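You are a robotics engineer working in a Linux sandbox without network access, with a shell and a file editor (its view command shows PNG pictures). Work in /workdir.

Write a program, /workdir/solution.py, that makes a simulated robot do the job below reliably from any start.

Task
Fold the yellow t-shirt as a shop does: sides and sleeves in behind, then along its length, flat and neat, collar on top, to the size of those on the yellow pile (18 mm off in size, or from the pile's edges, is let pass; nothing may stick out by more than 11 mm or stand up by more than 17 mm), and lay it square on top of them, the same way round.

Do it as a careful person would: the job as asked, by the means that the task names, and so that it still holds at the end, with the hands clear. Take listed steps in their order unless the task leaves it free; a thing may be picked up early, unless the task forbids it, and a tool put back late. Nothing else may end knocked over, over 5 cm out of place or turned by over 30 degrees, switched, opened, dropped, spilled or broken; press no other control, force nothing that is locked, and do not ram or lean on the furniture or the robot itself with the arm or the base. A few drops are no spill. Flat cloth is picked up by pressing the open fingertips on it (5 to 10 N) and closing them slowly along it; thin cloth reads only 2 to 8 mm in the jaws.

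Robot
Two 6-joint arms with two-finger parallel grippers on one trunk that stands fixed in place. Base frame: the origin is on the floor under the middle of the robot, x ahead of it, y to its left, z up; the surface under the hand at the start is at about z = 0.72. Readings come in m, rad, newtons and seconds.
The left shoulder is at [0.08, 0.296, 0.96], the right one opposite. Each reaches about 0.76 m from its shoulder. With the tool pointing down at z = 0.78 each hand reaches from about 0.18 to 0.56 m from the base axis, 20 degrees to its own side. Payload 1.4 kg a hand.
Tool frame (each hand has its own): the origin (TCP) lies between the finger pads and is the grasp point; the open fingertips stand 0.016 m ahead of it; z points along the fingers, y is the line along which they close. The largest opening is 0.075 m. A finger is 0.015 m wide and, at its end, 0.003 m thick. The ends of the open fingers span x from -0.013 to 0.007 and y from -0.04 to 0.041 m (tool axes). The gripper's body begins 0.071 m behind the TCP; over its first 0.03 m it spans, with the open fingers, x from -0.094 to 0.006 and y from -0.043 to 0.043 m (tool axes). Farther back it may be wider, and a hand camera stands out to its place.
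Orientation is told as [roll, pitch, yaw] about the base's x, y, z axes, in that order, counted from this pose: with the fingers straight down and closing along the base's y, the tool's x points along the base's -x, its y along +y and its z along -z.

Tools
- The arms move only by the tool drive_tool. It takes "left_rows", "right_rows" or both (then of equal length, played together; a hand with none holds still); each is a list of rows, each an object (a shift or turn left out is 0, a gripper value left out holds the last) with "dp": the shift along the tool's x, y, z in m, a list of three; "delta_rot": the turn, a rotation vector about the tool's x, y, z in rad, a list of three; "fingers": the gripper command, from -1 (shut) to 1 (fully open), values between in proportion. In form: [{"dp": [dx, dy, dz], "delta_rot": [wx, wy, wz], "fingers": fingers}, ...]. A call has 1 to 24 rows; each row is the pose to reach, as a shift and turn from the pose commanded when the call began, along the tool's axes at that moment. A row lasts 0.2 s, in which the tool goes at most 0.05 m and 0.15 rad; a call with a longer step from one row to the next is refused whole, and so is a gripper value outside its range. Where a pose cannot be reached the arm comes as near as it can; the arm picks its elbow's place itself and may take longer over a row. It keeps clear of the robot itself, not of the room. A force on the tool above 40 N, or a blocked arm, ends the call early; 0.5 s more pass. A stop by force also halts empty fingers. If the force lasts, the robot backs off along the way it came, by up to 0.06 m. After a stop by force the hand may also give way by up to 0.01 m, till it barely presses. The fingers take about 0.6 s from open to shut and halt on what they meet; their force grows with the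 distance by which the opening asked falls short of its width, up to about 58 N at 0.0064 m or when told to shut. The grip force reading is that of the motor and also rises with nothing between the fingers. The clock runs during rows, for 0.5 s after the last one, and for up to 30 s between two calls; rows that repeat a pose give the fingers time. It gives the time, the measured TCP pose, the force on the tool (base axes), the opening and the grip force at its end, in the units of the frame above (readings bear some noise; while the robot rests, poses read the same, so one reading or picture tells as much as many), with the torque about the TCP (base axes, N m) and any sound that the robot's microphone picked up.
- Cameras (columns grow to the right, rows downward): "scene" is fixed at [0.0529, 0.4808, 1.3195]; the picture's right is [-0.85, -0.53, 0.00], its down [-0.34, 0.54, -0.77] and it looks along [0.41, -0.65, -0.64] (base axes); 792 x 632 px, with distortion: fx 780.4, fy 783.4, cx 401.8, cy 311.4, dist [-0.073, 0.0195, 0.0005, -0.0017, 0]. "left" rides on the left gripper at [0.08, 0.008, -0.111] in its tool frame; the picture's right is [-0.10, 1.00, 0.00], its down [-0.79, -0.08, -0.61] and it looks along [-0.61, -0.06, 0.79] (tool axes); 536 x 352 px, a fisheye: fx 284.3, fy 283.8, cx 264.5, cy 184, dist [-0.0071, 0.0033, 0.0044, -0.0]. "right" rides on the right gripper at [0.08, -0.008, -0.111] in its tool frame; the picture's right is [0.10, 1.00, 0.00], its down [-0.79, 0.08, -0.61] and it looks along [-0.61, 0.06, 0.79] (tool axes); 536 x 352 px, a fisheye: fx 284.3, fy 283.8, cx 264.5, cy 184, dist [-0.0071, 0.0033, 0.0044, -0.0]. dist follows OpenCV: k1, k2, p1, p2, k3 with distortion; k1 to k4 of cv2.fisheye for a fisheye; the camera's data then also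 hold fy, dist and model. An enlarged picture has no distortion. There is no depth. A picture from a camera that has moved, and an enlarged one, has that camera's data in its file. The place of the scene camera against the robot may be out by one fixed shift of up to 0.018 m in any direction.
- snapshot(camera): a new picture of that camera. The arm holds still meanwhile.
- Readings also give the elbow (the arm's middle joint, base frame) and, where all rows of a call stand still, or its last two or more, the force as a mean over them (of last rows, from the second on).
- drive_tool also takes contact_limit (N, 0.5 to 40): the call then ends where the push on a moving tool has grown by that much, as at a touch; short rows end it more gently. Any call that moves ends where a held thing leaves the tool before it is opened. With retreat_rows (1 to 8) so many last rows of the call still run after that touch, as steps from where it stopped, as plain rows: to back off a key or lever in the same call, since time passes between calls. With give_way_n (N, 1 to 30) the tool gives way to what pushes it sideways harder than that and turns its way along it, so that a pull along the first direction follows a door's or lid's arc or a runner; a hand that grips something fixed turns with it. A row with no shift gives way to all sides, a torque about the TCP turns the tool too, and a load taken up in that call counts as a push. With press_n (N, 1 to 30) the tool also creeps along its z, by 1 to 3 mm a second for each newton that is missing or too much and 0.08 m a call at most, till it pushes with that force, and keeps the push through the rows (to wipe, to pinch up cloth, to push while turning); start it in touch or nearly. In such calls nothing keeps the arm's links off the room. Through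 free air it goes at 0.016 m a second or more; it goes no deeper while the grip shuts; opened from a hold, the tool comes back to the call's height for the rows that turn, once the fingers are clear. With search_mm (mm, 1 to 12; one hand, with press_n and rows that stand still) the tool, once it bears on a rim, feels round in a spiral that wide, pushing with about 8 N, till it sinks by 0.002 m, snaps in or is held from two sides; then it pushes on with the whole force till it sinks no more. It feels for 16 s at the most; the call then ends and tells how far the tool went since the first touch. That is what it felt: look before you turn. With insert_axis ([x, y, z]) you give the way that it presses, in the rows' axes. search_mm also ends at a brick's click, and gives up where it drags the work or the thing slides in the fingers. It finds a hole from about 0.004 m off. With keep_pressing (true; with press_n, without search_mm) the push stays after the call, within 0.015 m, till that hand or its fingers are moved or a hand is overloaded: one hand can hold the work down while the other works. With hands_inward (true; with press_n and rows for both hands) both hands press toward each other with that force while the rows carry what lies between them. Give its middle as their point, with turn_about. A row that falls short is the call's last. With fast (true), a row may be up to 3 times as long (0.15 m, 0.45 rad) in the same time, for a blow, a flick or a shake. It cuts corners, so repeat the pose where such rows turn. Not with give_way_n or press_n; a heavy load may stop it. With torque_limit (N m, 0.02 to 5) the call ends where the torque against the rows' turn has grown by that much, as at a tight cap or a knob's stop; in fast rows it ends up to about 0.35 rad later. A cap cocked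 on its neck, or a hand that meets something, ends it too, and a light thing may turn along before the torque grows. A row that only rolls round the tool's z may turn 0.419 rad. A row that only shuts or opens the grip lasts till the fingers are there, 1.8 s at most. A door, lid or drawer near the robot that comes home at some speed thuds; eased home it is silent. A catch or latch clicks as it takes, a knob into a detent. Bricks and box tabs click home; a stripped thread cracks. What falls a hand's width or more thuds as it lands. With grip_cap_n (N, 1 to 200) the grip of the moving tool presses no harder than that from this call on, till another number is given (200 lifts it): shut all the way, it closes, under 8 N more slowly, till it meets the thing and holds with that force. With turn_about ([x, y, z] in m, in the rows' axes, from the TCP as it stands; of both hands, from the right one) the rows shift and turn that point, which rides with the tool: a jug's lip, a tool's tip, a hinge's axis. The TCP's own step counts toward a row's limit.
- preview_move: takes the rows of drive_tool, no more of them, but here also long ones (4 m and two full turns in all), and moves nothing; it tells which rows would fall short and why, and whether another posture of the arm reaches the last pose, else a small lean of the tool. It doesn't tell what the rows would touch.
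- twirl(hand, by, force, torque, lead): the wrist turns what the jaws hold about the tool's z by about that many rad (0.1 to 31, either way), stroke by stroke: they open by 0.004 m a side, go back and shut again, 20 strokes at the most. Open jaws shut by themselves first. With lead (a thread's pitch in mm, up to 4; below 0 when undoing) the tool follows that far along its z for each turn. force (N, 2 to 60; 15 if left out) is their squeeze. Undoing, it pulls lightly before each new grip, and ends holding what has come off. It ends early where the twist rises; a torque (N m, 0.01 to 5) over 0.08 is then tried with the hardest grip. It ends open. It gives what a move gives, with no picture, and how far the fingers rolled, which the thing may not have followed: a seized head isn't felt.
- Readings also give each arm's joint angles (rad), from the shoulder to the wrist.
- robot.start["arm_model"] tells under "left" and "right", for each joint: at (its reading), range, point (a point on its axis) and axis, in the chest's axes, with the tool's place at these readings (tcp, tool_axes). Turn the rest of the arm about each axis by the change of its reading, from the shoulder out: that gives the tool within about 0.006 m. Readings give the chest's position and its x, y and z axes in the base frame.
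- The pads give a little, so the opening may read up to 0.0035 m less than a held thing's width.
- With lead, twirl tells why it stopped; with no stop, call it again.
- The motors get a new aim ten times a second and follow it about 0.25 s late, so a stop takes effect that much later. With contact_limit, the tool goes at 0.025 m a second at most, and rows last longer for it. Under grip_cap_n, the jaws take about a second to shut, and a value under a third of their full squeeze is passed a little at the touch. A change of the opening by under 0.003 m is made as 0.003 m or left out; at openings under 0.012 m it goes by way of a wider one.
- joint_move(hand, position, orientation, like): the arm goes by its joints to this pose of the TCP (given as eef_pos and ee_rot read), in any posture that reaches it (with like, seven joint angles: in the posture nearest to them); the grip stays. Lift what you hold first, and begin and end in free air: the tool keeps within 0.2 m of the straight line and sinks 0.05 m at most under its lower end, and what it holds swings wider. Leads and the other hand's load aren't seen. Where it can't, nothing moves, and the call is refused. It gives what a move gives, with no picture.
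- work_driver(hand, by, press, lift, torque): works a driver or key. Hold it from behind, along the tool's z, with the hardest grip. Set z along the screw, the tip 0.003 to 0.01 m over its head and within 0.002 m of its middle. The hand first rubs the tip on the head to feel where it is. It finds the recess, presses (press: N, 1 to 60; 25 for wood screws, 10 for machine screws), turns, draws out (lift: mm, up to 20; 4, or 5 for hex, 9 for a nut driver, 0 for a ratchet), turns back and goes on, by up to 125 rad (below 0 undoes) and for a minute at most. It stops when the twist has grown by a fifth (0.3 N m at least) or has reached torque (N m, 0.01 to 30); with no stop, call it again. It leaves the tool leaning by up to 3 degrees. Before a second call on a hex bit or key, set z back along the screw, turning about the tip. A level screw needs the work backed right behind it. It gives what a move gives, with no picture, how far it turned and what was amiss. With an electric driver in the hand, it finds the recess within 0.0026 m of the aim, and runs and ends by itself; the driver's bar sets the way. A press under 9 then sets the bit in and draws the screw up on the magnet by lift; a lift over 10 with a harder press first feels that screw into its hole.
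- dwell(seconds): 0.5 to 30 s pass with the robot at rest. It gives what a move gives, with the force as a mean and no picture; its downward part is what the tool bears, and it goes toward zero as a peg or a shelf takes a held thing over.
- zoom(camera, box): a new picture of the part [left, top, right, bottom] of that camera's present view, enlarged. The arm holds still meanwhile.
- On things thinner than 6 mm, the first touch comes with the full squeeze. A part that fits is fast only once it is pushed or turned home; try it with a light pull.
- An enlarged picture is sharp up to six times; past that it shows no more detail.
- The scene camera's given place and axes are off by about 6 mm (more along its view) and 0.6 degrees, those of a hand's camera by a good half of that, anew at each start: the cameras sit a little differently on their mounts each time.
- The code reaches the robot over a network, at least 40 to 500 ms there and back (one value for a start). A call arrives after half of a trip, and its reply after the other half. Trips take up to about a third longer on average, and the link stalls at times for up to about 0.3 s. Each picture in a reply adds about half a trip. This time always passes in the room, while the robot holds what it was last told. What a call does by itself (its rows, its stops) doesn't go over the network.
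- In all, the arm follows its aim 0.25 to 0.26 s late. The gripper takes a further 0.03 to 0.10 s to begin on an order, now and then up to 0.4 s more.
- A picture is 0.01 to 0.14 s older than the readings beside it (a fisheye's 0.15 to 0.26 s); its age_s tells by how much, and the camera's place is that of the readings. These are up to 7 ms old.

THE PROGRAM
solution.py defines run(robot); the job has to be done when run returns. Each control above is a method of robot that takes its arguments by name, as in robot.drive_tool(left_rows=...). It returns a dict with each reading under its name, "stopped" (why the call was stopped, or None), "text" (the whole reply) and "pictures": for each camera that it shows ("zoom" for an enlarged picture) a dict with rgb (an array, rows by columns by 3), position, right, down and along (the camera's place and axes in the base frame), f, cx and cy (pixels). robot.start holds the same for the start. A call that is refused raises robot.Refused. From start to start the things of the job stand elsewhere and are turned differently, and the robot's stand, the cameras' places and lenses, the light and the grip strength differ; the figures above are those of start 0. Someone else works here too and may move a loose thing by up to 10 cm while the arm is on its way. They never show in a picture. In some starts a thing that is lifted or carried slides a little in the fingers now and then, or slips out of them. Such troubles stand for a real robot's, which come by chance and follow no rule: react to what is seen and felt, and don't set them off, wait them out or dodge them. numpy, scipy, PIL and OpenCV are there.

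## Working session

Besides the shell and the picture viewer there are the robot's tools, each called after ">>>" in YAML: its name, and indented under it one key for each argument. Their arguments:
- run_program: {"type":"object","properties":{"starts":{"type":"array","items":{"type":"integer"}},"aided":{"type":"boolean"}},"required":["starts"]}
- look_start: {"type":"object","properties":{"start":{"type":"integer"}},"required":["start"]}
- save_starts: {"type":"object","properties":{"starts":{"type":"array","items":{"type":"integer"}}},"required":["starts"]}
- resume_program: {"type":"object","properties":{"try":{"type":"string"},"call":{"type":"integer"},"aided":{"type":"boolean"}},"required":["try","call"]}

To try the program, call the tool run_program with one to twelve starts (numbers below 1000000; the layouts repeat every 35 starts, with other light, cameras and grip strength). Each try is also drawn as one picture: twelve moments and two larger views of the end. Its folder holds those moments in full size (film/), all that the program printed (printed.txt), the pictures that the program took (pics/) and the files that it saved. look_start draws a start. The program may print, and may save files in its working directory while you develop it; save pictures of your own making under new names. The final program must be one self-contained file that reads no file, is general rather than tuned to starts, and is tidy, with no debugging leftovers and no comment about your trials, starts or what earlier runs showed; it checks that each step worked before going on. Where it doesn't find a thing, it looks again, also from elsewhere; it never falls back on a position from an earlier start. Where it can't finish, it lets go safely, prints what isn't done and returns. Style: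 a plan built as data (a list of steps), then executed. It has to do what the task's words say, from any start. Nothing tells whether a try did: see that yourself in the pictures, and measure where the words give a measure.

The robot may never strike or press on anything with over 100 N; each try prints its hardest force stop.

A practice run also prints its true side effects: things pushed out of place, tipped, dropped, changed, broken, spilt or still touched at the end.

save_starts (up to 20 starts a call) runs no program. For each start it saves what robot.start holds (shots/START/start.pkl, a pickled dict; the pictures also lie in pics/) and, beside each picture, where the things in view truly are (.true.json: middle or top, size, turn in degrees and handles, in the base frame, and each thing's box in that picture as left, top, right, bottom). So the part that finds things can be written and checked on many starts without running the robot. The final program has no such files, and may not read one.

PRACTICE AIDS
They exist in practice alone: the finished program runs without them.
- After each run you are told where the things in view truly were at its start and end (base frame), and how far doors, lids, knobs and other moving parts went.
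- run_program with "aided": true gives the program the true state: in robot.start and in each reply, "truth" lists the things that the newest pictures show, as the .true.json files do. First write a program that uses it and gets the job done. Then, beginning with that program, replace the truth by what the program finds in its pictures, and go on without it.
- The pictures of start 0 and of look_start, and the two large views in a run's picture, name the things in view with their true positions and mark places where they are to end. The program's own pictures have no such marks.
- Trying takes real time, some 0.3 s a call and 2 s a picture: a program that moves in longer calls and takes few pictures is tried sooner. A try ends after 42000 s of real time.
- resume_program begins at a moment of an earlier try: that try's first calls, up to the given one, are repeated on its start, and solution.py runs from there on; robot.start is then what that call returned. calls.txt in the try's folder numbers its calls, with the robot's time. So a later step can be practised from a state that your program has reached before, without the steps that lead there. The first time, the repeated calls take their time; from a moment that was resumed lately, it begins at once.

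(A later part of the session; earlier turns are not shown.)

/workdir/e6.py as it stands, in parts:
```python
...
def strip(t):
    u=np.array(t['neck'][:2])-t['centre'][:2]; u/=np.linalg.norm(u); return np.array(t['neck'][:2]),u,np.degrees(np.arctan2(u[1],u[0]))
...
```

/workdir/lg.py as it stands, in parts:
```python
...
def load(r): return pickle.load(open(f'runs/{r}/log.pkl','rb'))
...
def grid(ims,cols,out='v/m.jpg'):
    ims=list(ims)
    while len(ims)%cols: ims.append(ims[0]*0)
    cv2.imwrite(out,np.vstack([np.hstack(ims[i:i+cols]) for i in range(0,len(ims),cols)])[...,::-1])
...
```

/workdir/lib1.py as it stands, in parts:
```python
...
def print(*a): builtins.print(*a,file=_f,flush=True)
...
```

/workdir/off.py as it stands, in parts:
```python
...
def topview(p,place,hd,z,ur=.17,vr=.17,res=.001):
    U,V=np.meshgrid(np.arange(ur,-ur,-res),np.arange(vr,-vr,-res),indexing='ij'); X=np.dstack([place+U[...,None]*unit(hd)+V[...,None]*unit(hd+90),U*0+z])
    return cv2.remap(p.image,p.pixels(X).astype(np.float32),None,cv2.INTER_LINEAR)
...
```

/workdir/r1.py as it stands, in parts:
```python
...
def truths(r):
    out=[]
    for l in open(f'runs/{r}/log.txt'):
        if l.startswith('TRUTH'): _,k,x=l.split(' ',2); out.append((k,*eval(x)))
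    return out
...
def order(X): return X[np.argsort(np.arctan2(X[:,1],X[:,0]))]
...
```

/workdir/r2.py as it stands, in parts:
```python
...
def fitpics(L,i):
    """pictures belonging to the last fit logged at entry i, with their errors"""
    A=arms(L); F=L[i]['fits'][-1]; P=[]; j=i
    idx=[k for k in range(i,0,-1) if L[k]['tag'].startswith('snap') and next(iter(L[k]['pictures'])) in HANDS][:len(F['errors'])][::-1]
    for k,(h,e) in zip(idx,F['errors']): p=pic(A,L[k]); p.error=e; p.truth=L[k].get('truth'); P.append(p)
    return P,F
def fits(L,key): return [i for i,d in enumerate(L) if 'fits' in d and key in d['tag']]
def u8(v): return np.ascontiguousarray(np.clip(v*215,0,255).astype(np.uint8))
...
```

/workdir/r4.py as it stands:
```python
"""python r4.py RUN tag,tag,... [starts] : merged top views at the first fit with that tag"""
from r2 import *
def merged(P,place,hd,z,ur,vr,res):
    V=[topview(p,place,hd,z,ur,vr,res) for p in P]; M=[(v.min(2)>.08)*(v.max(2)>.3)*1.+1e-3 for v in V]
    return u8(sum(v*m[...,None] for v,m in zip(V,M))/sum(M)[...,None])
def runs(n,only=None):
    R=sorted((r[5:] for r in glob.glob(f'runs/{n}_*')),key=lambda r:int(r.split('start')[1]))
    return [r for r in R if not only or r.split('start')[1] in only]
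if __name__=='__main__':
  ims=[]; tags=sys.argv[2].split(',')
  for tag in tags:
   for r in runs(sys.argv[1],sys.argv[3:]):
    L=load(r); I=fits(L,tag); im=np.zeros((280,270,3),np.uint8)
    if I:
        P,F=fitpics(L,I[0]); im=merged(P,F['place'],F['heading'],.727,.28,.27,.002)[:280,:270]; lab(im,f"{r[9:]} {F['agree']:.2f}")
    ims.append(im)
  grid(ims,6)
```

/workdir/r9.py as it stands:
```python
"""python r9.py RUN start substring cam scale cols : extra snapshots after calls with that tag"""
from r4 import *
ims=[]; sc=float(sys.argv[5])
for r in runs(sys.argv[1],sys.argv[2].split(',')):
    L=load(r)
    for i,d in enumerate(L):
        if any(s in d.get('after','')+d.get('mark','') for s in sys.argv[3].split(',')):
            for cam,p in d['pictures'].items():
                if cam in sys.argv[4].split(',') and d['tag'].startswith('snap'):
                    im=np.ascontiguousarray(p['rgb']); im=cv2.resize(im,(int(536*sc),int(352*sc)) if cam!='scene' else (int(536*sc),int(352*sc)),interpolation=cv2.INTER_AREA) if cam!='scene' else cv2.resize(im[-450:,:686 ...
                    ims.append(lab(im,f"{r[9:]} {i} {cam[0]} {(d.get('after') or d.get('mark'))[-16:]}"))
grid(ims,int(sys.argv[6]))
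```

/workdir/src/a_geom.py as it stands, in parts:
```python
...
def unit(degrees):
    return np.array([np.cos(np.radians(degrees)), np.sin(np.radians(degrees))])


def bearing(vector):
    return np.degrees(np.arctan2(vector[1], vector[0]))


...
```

```bash
cd /workdir && cat > r7.py <<'EOF'
"""python r7.py RUN : numbers and top views of the packet as laid"""
from r4 import *
ims=[]
for r in runs(sys.argv[1],sys.argv[2:]):
    L=load(r); v=eval(open(f'runs/{r}/log.txt').readline()[4:]); T=truths(r)
    P=[d for d in L if d['tag'].startswith('fold_onto_pile/pinch/pinch') and 'press' not in d['tag']]
    print(r[9:],list(v.values()),'jaws',[(round(d['left_opening']*1e3,1),round(d['right_opening']*1e3,1)) for d in P],[l.strip()[8:60] for l in open(f'runs/{r}/log.txt') if l.startswith('TROUBLE')][:3])
    for k,t,pl in T:
        if t and k in('turn_strip',):
            nk=np.array(t['neck'][:2]); c=np.array(t['centre'][:2]); h=bearing(nk-c); o=nk-unit(h)*.2435
            print('   ',k[-5:],f(order(loc(t['corners'],o,h))),'own',f(loc(t['own_corners'],o,h)),t['top_z'])
        if t and pl and k in('fold_onto_pile','smooth'):
            o,h=np.array(pl[-1][0][:2]),pl[-1][1]; C=order(loc(t['corners'],o,h))*1e3
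            print('    laid ',f(C/1e3),'own',f(loc(t['own_corners']+[t['neck']],o,h),.782),t['top_z'],'W %d %d mid %d %d'%(C[3,1]-C[0,1],C[2,1]-C[1,1],(C[3,1]+C[0,1])/2,(C[2,1]+C[1,1])/2),'pile',[int(x*1e3) for x in loc([p[0] for p in pl],o,h)[:2,0]],round(h))
            I=fits(L,'shirt_is_on_pile')
            if I:
                P,F=fitpics(L,I[0]); im=u8(topview(P[0],o,h,.795,.168,.168,.0012))[:280,:280]; cv2.rectangle(im,(140-89,140-102),(140+89,140+102),(0,0,255),1); ims.append(lab(im,f"{r[9:]} {t['top_z']}"))
grid(ims,6)
EOF
python r7.py 027 | cut -c1-250
```

```text
3 [0.1, 34, 0, [(0.208, 0.101), (-0.2185, 0.101)]] jaws [(6.5, 4.5)] []
    strip (-226  -92) ( 232 -112) ( 233  100) (-229   95) own (-230   40) (-224  -20) ( 155   35) ( 145  -51) 0.744
    laid  (-104  -85) ( 116 -126) (  97  128) (-113  105) own (  83   50  13) ( 111  -72   7) (  90   -7   7) (  57  -13  18) ( 121   15  -2) 0.82 W 191 254 mid 9 0 pile [6, 12] 7
4 [0.12, 30, 0, [(0.208, 0.101), (-0.2185, 0.101)]] jaws [(7.1, 5.8)] []
    strip (-227  -82) ( 236 -102) ( 234   94) (-229   93) own (-230   27) (-224   -3) ( 145   41) ( 148  -65) 0.742
    laid  (-115  -76) ( 106 -139) (  99  139) (-115   93) own (  94   86   3) (  97  -95   5) (  94   -8   2) (  92    5   9) ( 128    0 -10) 0.818 W 170 278 mid 8 0 pile [4, 10] -11
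5 [0.08, 38, 0, [(0.208, 0.101), (-0.2185, 0.101)]] jaws [(7.2, 3.5)] ['the right hand does not get where it should']
    strip (-223  -95) ( 241  -92) ( 233   94) (-229   89) own (-233   22) (-225   -8) ( 155   64) ( 153  -58) 0.744
    laid  (-111  -77) ( 113 -133) ( 126   91) ( -99   87) own ( 107   41   6) (  92  -77   4) ( 113  -15   2) (  77  -41  19) ( 126  -15 -12) 0.817 W 165 225 mid 4 -20 pile [4, 10] -11
7 [0.1, 34, 15, [(0.208, 0.101), (-0.2185, 0.101)]] jaws [(7.4, 6.3)] []
    strip (-222 -106) ( 239  -94) ( 232   88) (-231   89) own (-231   14) (-228  -29) ( 147   62) ( 150  -57) 0.742
    laid  (-117  -82) ( 118 -113) ( 111  111) (-101   92) own (  97    2   9) (  88    2  14) (  62   43  15) (  75  -32  27) ( 122  -14  -3) 0.819 W 175 224 mid 4 0 pile [3, 9] -5
8 [0.12, 30, 15, [(0.208, 0.107), (-0.2185, 0.11)]] jaws [(7.0, 6.6)] []
    strip (-233 -103) ( 234 -104) ( 233  103) (-228  113) own (-233   50) (-232  -47) ( 140   31) ( 146  -41) 0.74
    laid  (-108 -113) ( 110 -126) ( 110  125) (-113  109) own (  99   57   6) (  94  -32   5) (  77   -4  12) (  61   -8  18) ( 127    5  -7) 0.814 W 223 251 mid -2 0 pile [4, 11] -11
9 [0.12, 30, 0, [(0.208, 0.107), (-0.2185, 0.11)]] jaws [(7.7, 7.3)] ['the pile is not back in its place']
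    strip (-234 -114) ( 236 -102) ( 227  109) (-228  109) own (-232   56) (-234  -47) ( 142   47) ( 148  -38) 0.739
    laid  (-116 -103) ( 112 -125) ( 125   97) (-100  104) own ( 107   75   6) (  94  -55   6) (  58   -5   8) (  73    5  23) ( 125  -22  -6) 0.817 W 207 222 mid 0 -14 pile [7, 13] 13
13 [0.12, 30, 15, [(0.208, 0.101), (-0.2185, 0.101)]] jaws [(7.4, 4.6)] []
    strip (-233 -104) ( 239  -94) ( 228  106) (-230   86) own (-229   22) (-232  -26) ( 145   70) ( 155  -51) 0.74
    laid  (-113  -91) ( 115 -115) ( 110  105) (-110   93) own (  65   10  17) ( 101  -46   5) (  47   39  20) (  65  -39  25) ( 122  -23  -1) 0.818 W 184 220 mid 0 -5 pile [3, 10] -7
16 [0.08, 38, 0, [(0.208, 0.107), (-0.2185, 0.11)]] jaws [(4.5, 6.9)] ['the right hand does not get where it should', 'the right hand does not get where it should']
    strip (-231 -124) ( 237  -94) ( 225  115) (-229   95) own (-227   33) (-235  -63) ( 136   55) ( 148  -29) 0.739
    laid  (-129  -95) (  92 -143) ( 121  101) ( -97  103) own ( 107   51  15) (  74  -57  12) (  54   -1  16) (  82   -7  15) ( 121  -46  -1) 0.818 W 198 244 mid 4 -20 pile [3, 8] -6
26 [0.08, 38, 15, [(0.208, 0.101), (-0.2185, 0.101)]] jaws [(4.0, 6.9)] []
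    strip (-232 -107) ( 245  -84) ( 228   98) (-231   89) own (-230   13) (-232  -29) ( 138   79) ( 154  -50) 0.74
    laid  (-100 -101) ( 131 -109) ( 120  108) ( -98   86) own ( 118   38   4) ( 119  -37   4) (  72    3   9) (  82  -39  23) ( 128  -20  -4) 0.818 W 187 218 mid -7 0 pile [7, 12] 12
29 [0.08, 38, 15, [(0.208, 0.107), (-0.2185, 0.11)]] jaws [(3.6, 0.0), (4.7, 3.0)] ['the right hand does not hold the cloth']
    strip (-236 -102) ( 228 -112) ( 233  100) (-224  113) own (-230   55) (-234  -43) ( 143   30) ( 150  -38) 0.739
    laid  ( -78 -101) ( 126 -122) (  97  128) (-128   86) own (  64   79   6) (  77  -56   7) ( 126  -79 -48) (  73   13   1) ( 129   16 -13) 0.828 W 187 251 mid -7 2 pile [7, 13] 8
30 [0.1, 34, 0, [(0.208, 0.107), (-0.2185, 0.11)]] jaws [(7.4, 6.8)] []
    strip (-233  -90) ( 228 -113) ( 231  104) (-228  106) own (-230   44) (-229  -27) ( 134   25) ( 145  -41) 0.739
    laid  (-115 -105) ( 101 -129) ( 100  136) (-118   98) own (  95   89   7) (  82  -31  11) (  77  -18  20) (  78   11  14) ( 124   -4  -7) 0.817 W 203 265 mid -3 3 pile [3, 9] -5
34 [0.1, 34, 15, [(0.208, 0.107), (-0.2185, 0.11)]] jaws [(7.2, 4.4)] []
    strip (-233  -90) ( 221 -123) ( 226  109) (-226  112) own (-231   54) (-229  -25) ( 157   17) ( 148  -38) 0.744
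    laid  (-114 -107) ( 108 -126) ( 109  116) (-119   96) own (  88   52  10) (  90  -37   9) (  61   -1  14) (  59    1  28) ( 124    6  -2) 0.82 W 203 242 mid -5 -4 pile [4, 11] -12
```

View /workdir/v/m.jpg

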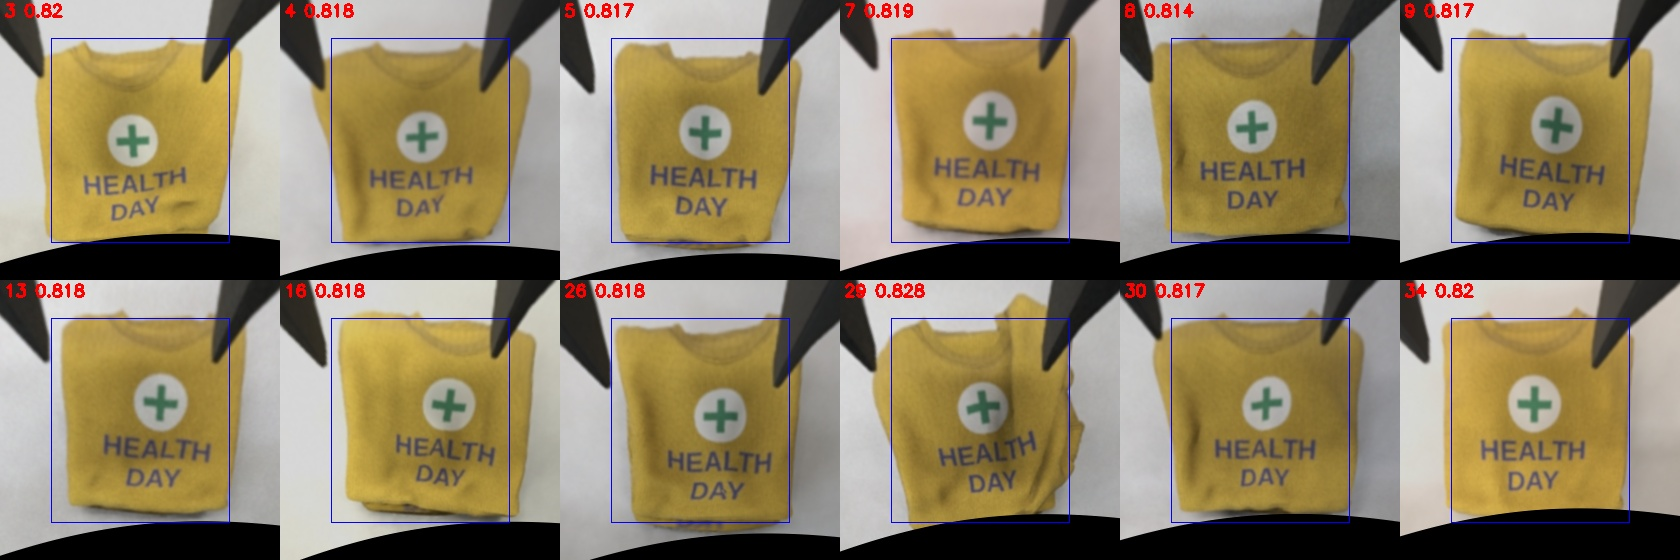

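```bash
cd /workdir && python r9.py 027 3,4,5,7,8,9,13,16,26,29,30,34 side left 0.75 4; for s in 5 16 9; do echo == $s; sed -n '/TRUTH fold_onto/,$p' runs/027_start$s/log.txt | grep -v "^TRUTH" | cut -c1-170 | head -48; done
```

```text
== 5
94 return_pile/move/follow 3 t=155.4 real=3616 
      l [0.3197 0.2996 0.959 ] off [-0.3 -0.4 -1. ] F [2.0, 0.6, 1.2] 0.0746
  ORI right return_pile/push_pile/move/follow/<genexpr>/_aims 13 [  0.47  -0.09   0.87  74.72 -15.     0.  ]
95 return_pile/push_pile/move/follow 20 t=160.0 real=3631 
      r [ 0.4707 -0.0894  0.8709] off [-0.2 -0.9  0.9] F [4.4, 2.6, 0.9] 0.075
  ORI right return_pile/push_pile/move/follow/<genexpr>/_aims 13 [  0.47  -0.09   0.87  74.72 -15.     0.  ]
96 return_pile/push_pile/move/follow 8 t=162.5 real=3637 
      r [ 0.4721 -0.0887  0.7302] off [ 1.3 -0.1  1.2] F [4.6, 1.6, -1.5] 0.075
97 return_pile/push_pile/follow 14 t=166.0 real=3729 
      r [ 0.4024 -0.1953  0.7273] off [17.4 24.9 -1.7] F [3.0, 11.5, 14.3] 0.0746
TROUBLE the right hand does not get where it should
99 let_go/release/follow 5 t=167.9 real=3782 
      l [0.3206 0.3003 1.0235] off [ 1.1  0.7 -0.5] F [1.0, -0.2, -0.1] 0.0396
      r [ 0.3872 -0.2116  0.7912] off [-15.2 -16.3  -1.1] F [-0.6, -0.7, -2.4] 0.0396
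== 16
94 return_pile/move/follow 3 t=144.2 real=3251 
      l [0.3199 0.2992 0.9601] off [-0.1 -0.8  0.1] F [-2.3, -0.2, -1.5] 0.075
95 return_pile/push_pile/move/follow 20 t=148.8 real=3262 
      r [ 0.4023 -0.1047  0.8712] off [0.  0.3 1.2] F [0.1, -0.1, 0.7] 0.075
96 return_pile/push_pile/move/follow 8 t=151.1 real=3343 
      r [ 0.4031 -0.107   0.7308] off [ 0.8 -2.   1.8] F [-3.4, -3.3, 2.8] 0.075
97 return_pile/push_pile/follow 11 t=153.9 real=3477 
      r [ 0.3982 -0.1787  0.7211] off [25.  48.1 -7.9] F [2.8, 17.2, 18.8] 0.0747
TROUBLE the right hand does not get where it should
99 let_go/release/follow 6 t=156.0 real=3564 
      l [0.3206 0.3002 1.023 ] off [ 0.7  1.1 -2.1] F [2.2, 0.7, 0.8] 0.0399
      r [ 0.3784 -0.2121  0.787 ] off [-19.8 -33.4   0.9] F [0.4, -0.7, -1.9] 0.0396
TROUBLE the right hand does not get where it should
== 9
94 return_pile/move/follow 3 t=140.6 real=2996 
      l [0.3206 0.3001 0.9606] off [0.6 0.1 0.6] F [-2.5, -0.5, -1.7] 0.075
95 return_pile/push_pile/move/follow 20 t=145.2 real=3013 
      r [ 0.3984 -0.0795  0.8703] off [-1.3 -0.   0.3] F [-1.0, -1.5, 0.9] 0.0747
96 return_pile/push_pile/move/follow 8 t=147.4 real=3021 
      r [ 0.4009 -0.0791  0.7292] off [1.3 0.4 0.2] F [-0.7, 0.8, 0.8] 0.0747
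97 return_pile/push_pile/follow 13 t=150.6 real=3139 
      r [ 0.4536 -0.2111  0.728 ] off [ 0.6  2.4 -1. ] F [3.6, 2.7, -2.6] 0.0747
99 return_pile/push_pile/follow 7 t=152.7 real=3163 
      r [ 0.4376 -0.1781  0.8797] off [ 0.5 -1.3 -0.3] F [-2.6, -1.9, -1.3] 0.0747
101 return_pile/find_pile/find/move/follow 21 t=157.6 real=3180 
      r [ 0.4242 -0.3107  0.9951] off [-1.   1.   2.1] F [-4.2, 0.3, -2.8] 0.0747
  FIT 102 ON_PILE [ 0.4581 -0.3313] 3.8 [-2 11 -6  9 -3 -7 -4 -7 15 -6] 57 0.95 cpu 0.01
103 return_pile/push_pile/move/follow 20 t=162.4 real=3193 
      r [ 0.4124 -0.2046  0.8706] off [ 0.7 -0.2  0.6] F [-0.9, 0.3, 0.6] 0.0747
104 return_pile/push_pile/move/follow 8 t=164.6 real=3200 
      r [ 0.4125 -0.2042  0.7292] off [0.8 0.2 0.2] F [2.3, 1.7, -0.3] 0.0747
105 return_pile/push_pile/follow 11 t=167.4 real=3307 
      r [ 0.4619 -0.3039  0.7278] off [ 0.2  3.8 -1.2] F [-0.6, 1.6, 0.3] 0.0747
107 return_pile/push_pile/follow 7 t=169.5 real=3323 
      r [ 0.4442 -0.273   0.8784] off [-0.2 -1.3 -1.6] F [1.0, 0.4, -1.4] 0.0747
109 return_pile/find_pile/find/move/follow 21 t=174.5 real=3341 
      r [ 0.4403 -0.4014  0.9944] off [-0.6  0.5  1.4] F [-4.1, 1.7, -2.8] 0.0747
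  FIT 110 ON_PILE [ 0.4654 -0.4249] -3.3 [-2  9 -6 11 -4 -8 -4 -7 16 -5] 49 1.0 cpu 0.01
TROUBLE the pile is not back in its place
  ORI right let_go/release/follow/<genexpr>/_aims 18 [ 0.44 -0.4   1.06  3.85  0.    0.  ]
112 let_go/release/follow 5 t=176.5 real=3351 
      l [0.3201 0.2997 1.0246] off [-1.  -0.6 -1.1] F [-2.4, 0.9, -2.8] 0.04
      r [ 0.4458 -0.4021  1.0595] off [ 1.1 -0.7  0.1] F [0.2, 0.5, -1.7] 0.0398
```

View /workdir/v/m.jpg

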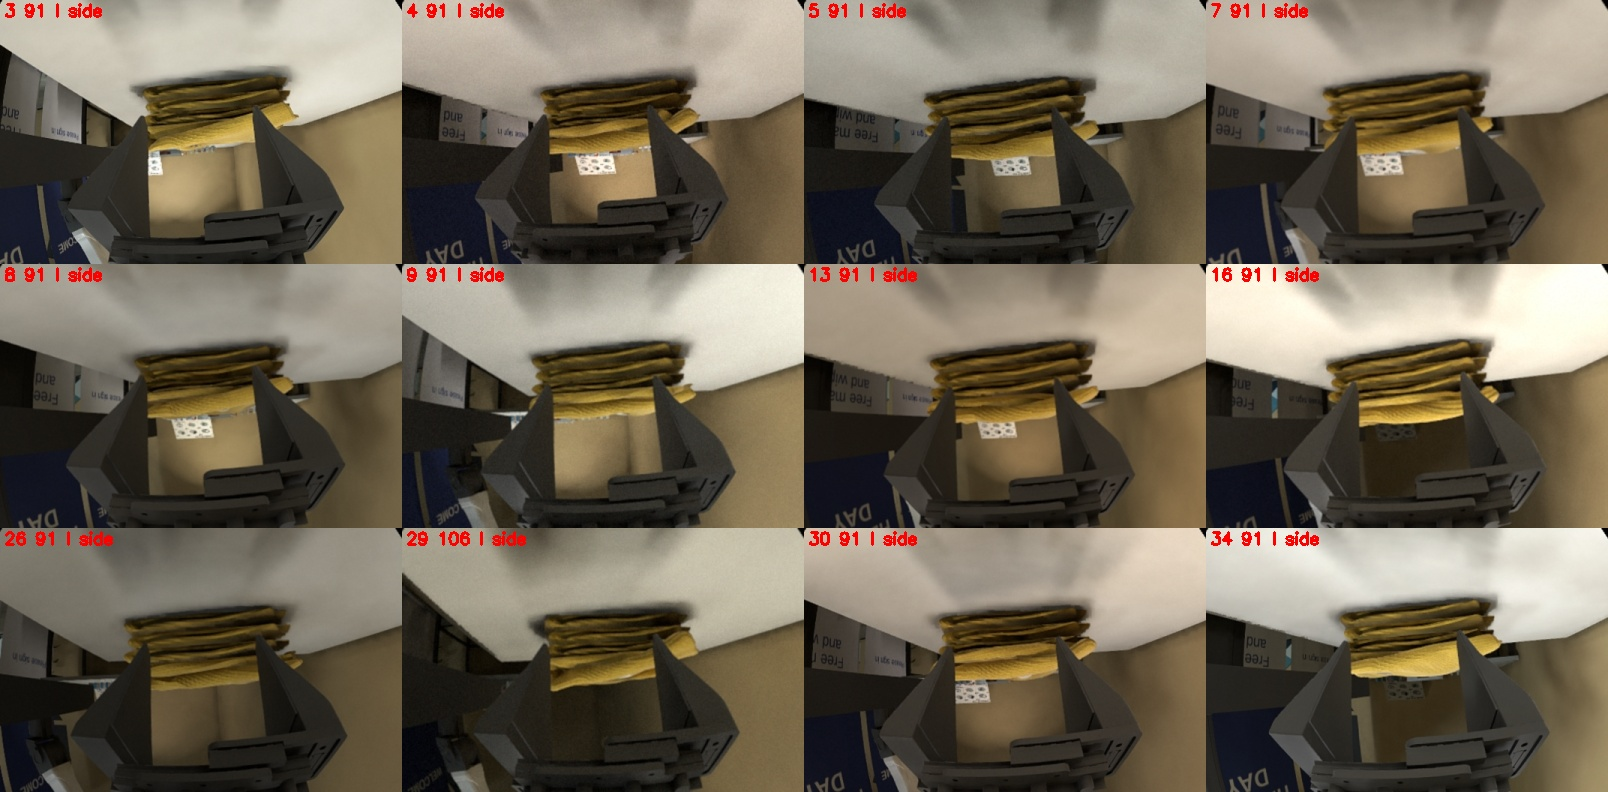

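```bash
cd /workdir && cat > r13.py <<'EOF'
"""pushes against truth"""
from r4 import *
for r in runs(sys.argv[1],sys.argv[2:]):
    L=load(r); print(r[9:],'home',end=' '); pl=None; seen=False
    for i,d in enumerate(L):
        p=sorted([t for t in d.get('truth') or [] if t['name'].startswith('folded')],key=lambda t:t['centre'][2])
        if len(p)==3 and 'pictures' in d and d['pictures']:
            pl=p
            if not seen: print(p[0]['centre'][:2],p[0]['yaw']+90); seen=True
        if 'fits' in d and ('return' in d['tag'] or 'shirt_is_on' in d['tag']) :
            F=d['fits'][-1]; o,h=np.array(pl[0]['centre'][:2]),pl[0]['yaw']+90
            print('    fit',F['shape'],(loc([[*F['place'],0]],o,h)[0][:2]*1e3).round(),round(F['heading']-h,1),'true',o*1e3,h,'stack',[(loc([t['centre']],o,h)[0][:2]*1e3).round().tolist() for t in pl[1:]])
        if 'push_pile' in d['tag'] and 'right_tip' in d and d['right_tip'][2]<.76:
            o,h=np.array(pl[0]['centre'][:2]),pl[0]['yaw']+90
            nxt=sorted([t for t in L[i+1].get('truth') or [] if t['name'].startswith('folded')],key=lambda t:t['centre'][2]) if L[i+1]['tag'].startswith('snap') else []
            if len(nxt)==3: o,h=np.array(nxt[0]['centre'][:2]),nxt[0]['yaw']+90
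            print('    ',i,d['tag'][-12:],'tip in pile',(loc([d['right_tip']],o,h)[0]*1e3-[0,0,720]).round(),'aim yaw',round(d['right_aim'][3]-90-h),'F',d['right_force'],'h',h)
EOF
python r13.py 027; python r9.py 027 5,16,4,9 push_pile/follow scene 0.75 4
```

```text
3 home [0.479, -0.544] 0.0
    fit ON_PILE [-8. -1.] 0.5 true [ 425. -187.] 5.0 stack [[6.0, -4.0], [-7.0, -6.0]]
     96 /move/follow tip in pile [  2. 140.  10.] aim yaw 0 F [3.9, 4.0, -1.6] h 5.0
     97 _pile/follow tip in pile [ -3. 103.   8.] aim yaw 4 F [0.9, 1.7, 0.1] h 3.0
    fit ON_PILE [-14.  -6.] -1.1 true [ 446. -356.] 3.0 stack [[6.0, -2.0], [-8.0, -6.0]]
     104 /move/follow tip in pile [ -7. 135.   9.] aim yaw -1 F [1.2, 0.7, 0.5] h 3.0
     105 _pile/follow tip in pile [ -8. 100.   9.] aim yaw 3 F [1.4, 3.2, 2.6] h 6.0
    fit ON_PILE [-20.  -4.] -1.3 true [ 463. -466.] 6.0 stack [[6.0, -3.0], [-9.0, -6.0]]
     112 /move/follow tip in pile [-15. 137.  10.] aim yaw -1 F [-0.2, -0.1, 0.4] h 6.0
     113 _pile/follow tip in pile [-18.  99.  10.] aim yaw 5 F [-2.9, 1.9, 4.8] h 8.0
    fit ON_PILE [-25.  -7.] 0.5 true [ 484. -553.] 8.0 stack [[5.0, -4.0], [-9.0, -7.0]]
4 home [0.313, -0.4] -2.0
    fit ON_PILE [-8.  2.] 0.6 true [ 382. -203.] -12.0 stack [[6.0, -5.0], [-5.0, 4.0]]
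     96 /move/follow tip in pile [ 27. 139.   9.] aim yaw 1 F [-1.9, -1.3, 0.9] h -12.0
     97 _pile/follow tip in pile [ 11. 111.   7.] aim yaw 4 F [2.4, 2.4, -1.0] h -17.0
    fit ON_PILE [-8. -4.] 1.1 true [ 344. -333.] -17.0 stack [[6.0, -6.0], [-6.0, 1.0]]
     104 /move/follow tip in pile [ 36. 135.   9.] aim yaw 1 F [-0.1, -0.7, 0.2] h -17.0
     105 _pile/follow tip in pile [ 18. 109.   6.] aim yaw 4 F [1.8, 2.0, -1.1] h -20.0
    fit ON_PILE [-10. -10.] 1.1 true [ 313. -415.] -20.0 stack [[7.0, -7.0], [-4.0, -0.0]]
5 home [0.333, -0.389] 12.0
    fit ON_PILE [-1.  2.] -3.3 true [ 385. -207.] -12.0 stack [[6.0, -5.0], [-4.0, 5.0]]
     96 /move/follow tip in pile [ 61. 134.  10.] aim yaw -3 F [4.6, 1.6, -1.5] h -12.0
     97 _pile/follow tip in pile [ 34. 118.   7.] aim yaw 14 F [3.0, 11.5, 14.3] h -12.0
7 home [0.408, -0.293] -8.0
    fit ON_PILE [15. -1.] 0.9 true [ 409. -205.] -7.0 stack [[6.0, -3.0], [-3.0, 2.0]]
     96 /move/follow tip in pile [ 33. 127.   8.] aim yaw 1 F [-4.1, -2.6, 0.4] h -7.0
     97 _pile/follow tip in pile [ 19. 111.   7.] aim yaw 6 F [-4.1, -1.1, 1.3] h -18.0
    fit ON_PILE [ 9. -4.] 0.8 true [ 393. -299.] -18.0 stack [[6.0, -6.0], [-4.0, 1.0]]
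8 home [0.358, -0.363] 2.0
    fit ON_PILE [ 6. 15.] 2.6 true [ 379. -207.] -12.0 stack [[7.0, -5.0], [-4.0, 5.0]]
     96 /move/follow tip in pile [ 28. 154.   9.] aim yaw 3 F [-0.4, -1.1, 0.6] h -12.0
     97 _pile/follow tip in pile [ 18. 120.   6.] aim yaw 5 F [2.2, 3.2, -0.5] h -14.0
    fit ON_PILE [ 7. 10.] 2.4 true [ 361. -297.] -14.0 stack [[6.0, -6.0], [-5.0, 5.0]]
     104 /move/follow tip in pile [ 37. 150.  12.] aim yaw 2 F [2.5, 2.1, -1.2] h -14.0
     105 _pile/follow tip in pile [ 21. 120.   5.] aim yaw 5 F [1.4, 1.9, -1.5] h -14.0
    fit ON_PILE [7. 8.] 3.2 true [ 341. -384.] -14.0 stack [[6.0, -6.0], [-5.0, 5.0]]
9 home [0.517, -0.38] -2.0
    fit ON_PILE [  4. -22.] -2.3 true [ 426. -186.] 11.0 stack [[6.0, -5.0], [-7.0, -9.0]]
     96 /move/follow tip in pile [ -4. 110.   9.] aim yaw -2 F [-0.7, 0.8, 0.8] h 11.0
     97 _pile/follow tip in pile [15. 97.  8.] aim yaw 3 F [3.6, 2.7, -2.6] h 7.0
    fit ON_PILE [  4. -23.] -3.2 true [ 451. -309.] 7.0 stack [[6.0, -4.0], [-7.0, -7.0]]
     104 /move/follow tip in pile [-25. 109.   9.] aim yaw -3 F [2.3, 1.7, -0.3] h 7.0
     105 _pile/follow tip in pile [  3. 100.   8.] aim yaw 4 F [-0.6, 1.6, 0.3] h 0.0
    fit ON_PILE [  6. -21.] -3.3 true [ 459. -404.] 0.0 stack [[9.0, -3.0], [-5.0, -4.0]]
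13 home [0.348, -0.504] 13.0
    fit ON_PILE [ 7. -8.] -1.2 true [ 370. -204.] -8.0 stack [[6.0, -3.0], [-4.0, 5.0]]
     96 /move/follow tip in pile [ 42. 117.  10.] aim yaw -1 F [0.5, 0.2, 0.4] h -8.0
     97 _pile/follow tip in pile [ 19. 103.   5.] aim yaw 5 F [3.1, 2.1, -3.4] h -3.0
    fit ON_PILE [ 10. -16.] -1.3 true [ 352. -393.] -3.0 stack [[6.0, -3.0], [-3.0, -0.0]]
     104 /move/follow tip in pile [ 62. 110.  10.] aim yaw -1 F [-1.2, -1.1, 2.0] h -3.0
     105 _pile/follow tip in pile [42. 97. 10.] aim yaw 2 F [3.3, 4.2, 5.8] h 0.0
    fit ON_PILE [  7. -21.] -0.9 true [ 339. -525.] 0.0 stack [[7.0, -2.0], [-6.0, -1.0]]
16 home [0.36, -0.302] 15.0
    fit ON_PILE [ 10. -15.] 0.4 true [ 360. -208.] -8.0 stack [[6.0, -3.0], [-3.0, 3.0]]
     96 /move/follow tip in pile [ 29. 106.  11.] aim yaw 0 F [-3.4, -3.3, 2.8] h -8.0
     97 _pile/follow tip in pile [ 18. 113.   1.] aim yaw 17 F [2.8, 17.2, 18.8] h -12.0
26 home [0.489, -0.337] 2.0
    fit ON_PILE [ -9. -20.] 2.5 true [ 447. -185.] 10.0 stack [[5.0, -5.0], [-7.0, -8.0]]
     96 /move/follow tip in pile [ 13. 108.   9.] aim yaw 2 F [-2.8, -1.6, 0.5] h 10.0
     97 _pile/follow tip in pile [ 4. 98.  9.] aim yaw 4 F [-0.8, 1.4, -0.4] h 1.0
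    fit ON_PILE [ -6. -25.] 2.3 true [ 472. -353.] 1.0 stack [[8.0, -2.0], [-6.0, -3.0]]
29 home [0.46, -0.391] 1.0
    fit ON_PILE [ 5. -4.] 12.7 true [ 419. -189.] 7.0 stack [[6.0, -5.0], [-7.0, -8.0]]
     111 /move/follow tip in pile [  3. 130.  10.] aim yaw 13 F [-4.1, -3.7, 2.1] h 7.0
     112 _pile/follow tip in pile [ 11. 103.   8.] aim yaw 5 F [0.7, 2.4, -2.0] h 3.0
    fit ON_PILE [ 5. -8.] 10.9 true [ 447. -313.] 3.0 stack [[5.0, -2.0], [-8.0, -5.0]]
     119 /move/follow tip in pile [ 22. 131.  10.] aim yaw 11 F [-1.9, -0.6, 1.2] h 3.0
     120 _pile/follow tip in pile [19. 98.  6.] aim yaw 6 F [-0.2, 1.3, -0.2] h 8.0
    fit ON_PILE [-3. -8.] 8.7 true [ 461. -395.] 8.0 stack [[5.0, -5.0], [-8.0, -8.0]]
30 home [0.4, -0.447] -17.0
    fit ON_PILE [6. 1.] 5.0 true [ 414. -205.] -7.0 stack [[6.0, -2.0], [-3.0, 3.0]]
     96 /move/follow tip in pile [ 21. 135.  11.] aim yaw 5 F [-0.1, 0.3, 0.7] h -7.0
     97 _pile/follow tip in pile [ 19. 114.   5.] aim yaw 4 F [2.0, 1.8, -1.4] h -9.0
    fit ON_PILE [8. 1.] 4.0 true [ 404. -371.] -9.0 stack [[5.0, -2.0], [-5.0, 4.0]]
     104 /move/follow tip in pile [ 34. 136.   9.] aim yaw 4 F [0.7, 1.3, 1.8] h -9.0
     105 _pile/follow tip in pile [ 28. 114.   7.] aim yaw 4 F [2.3, 1.2, -1.9] h -9.0
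    fit ON_PILE [11.  0.] 4.6 true [ 393. -459.] -9.0 stack [[7.0, -3.0], [-4.0, 3.0]]
34 home [0.319, -0.336] -8.0
    fit ON_PILE [5. 9.] -0.6 true [ 378. -203.] -13.0 stack [[6.0, -6.0], [-5.0, 4.0]]
     96 /move/follow tip in pile [ 59. 149.  10.] aim yaw -1 F [-2.5, -1.5, 0.7] h -13.0
     97 _pile/follow tip in pile [ 17. 108.   6.] aim yaw 5 F [3.8, 2.8, -1.4] h -24.0
    fit ON_PILE [ 4. -3.] -0.3 true [ 326. -339.] -24.0 stack [[6.0, -7.0], [-2.0, -4.0]]
```

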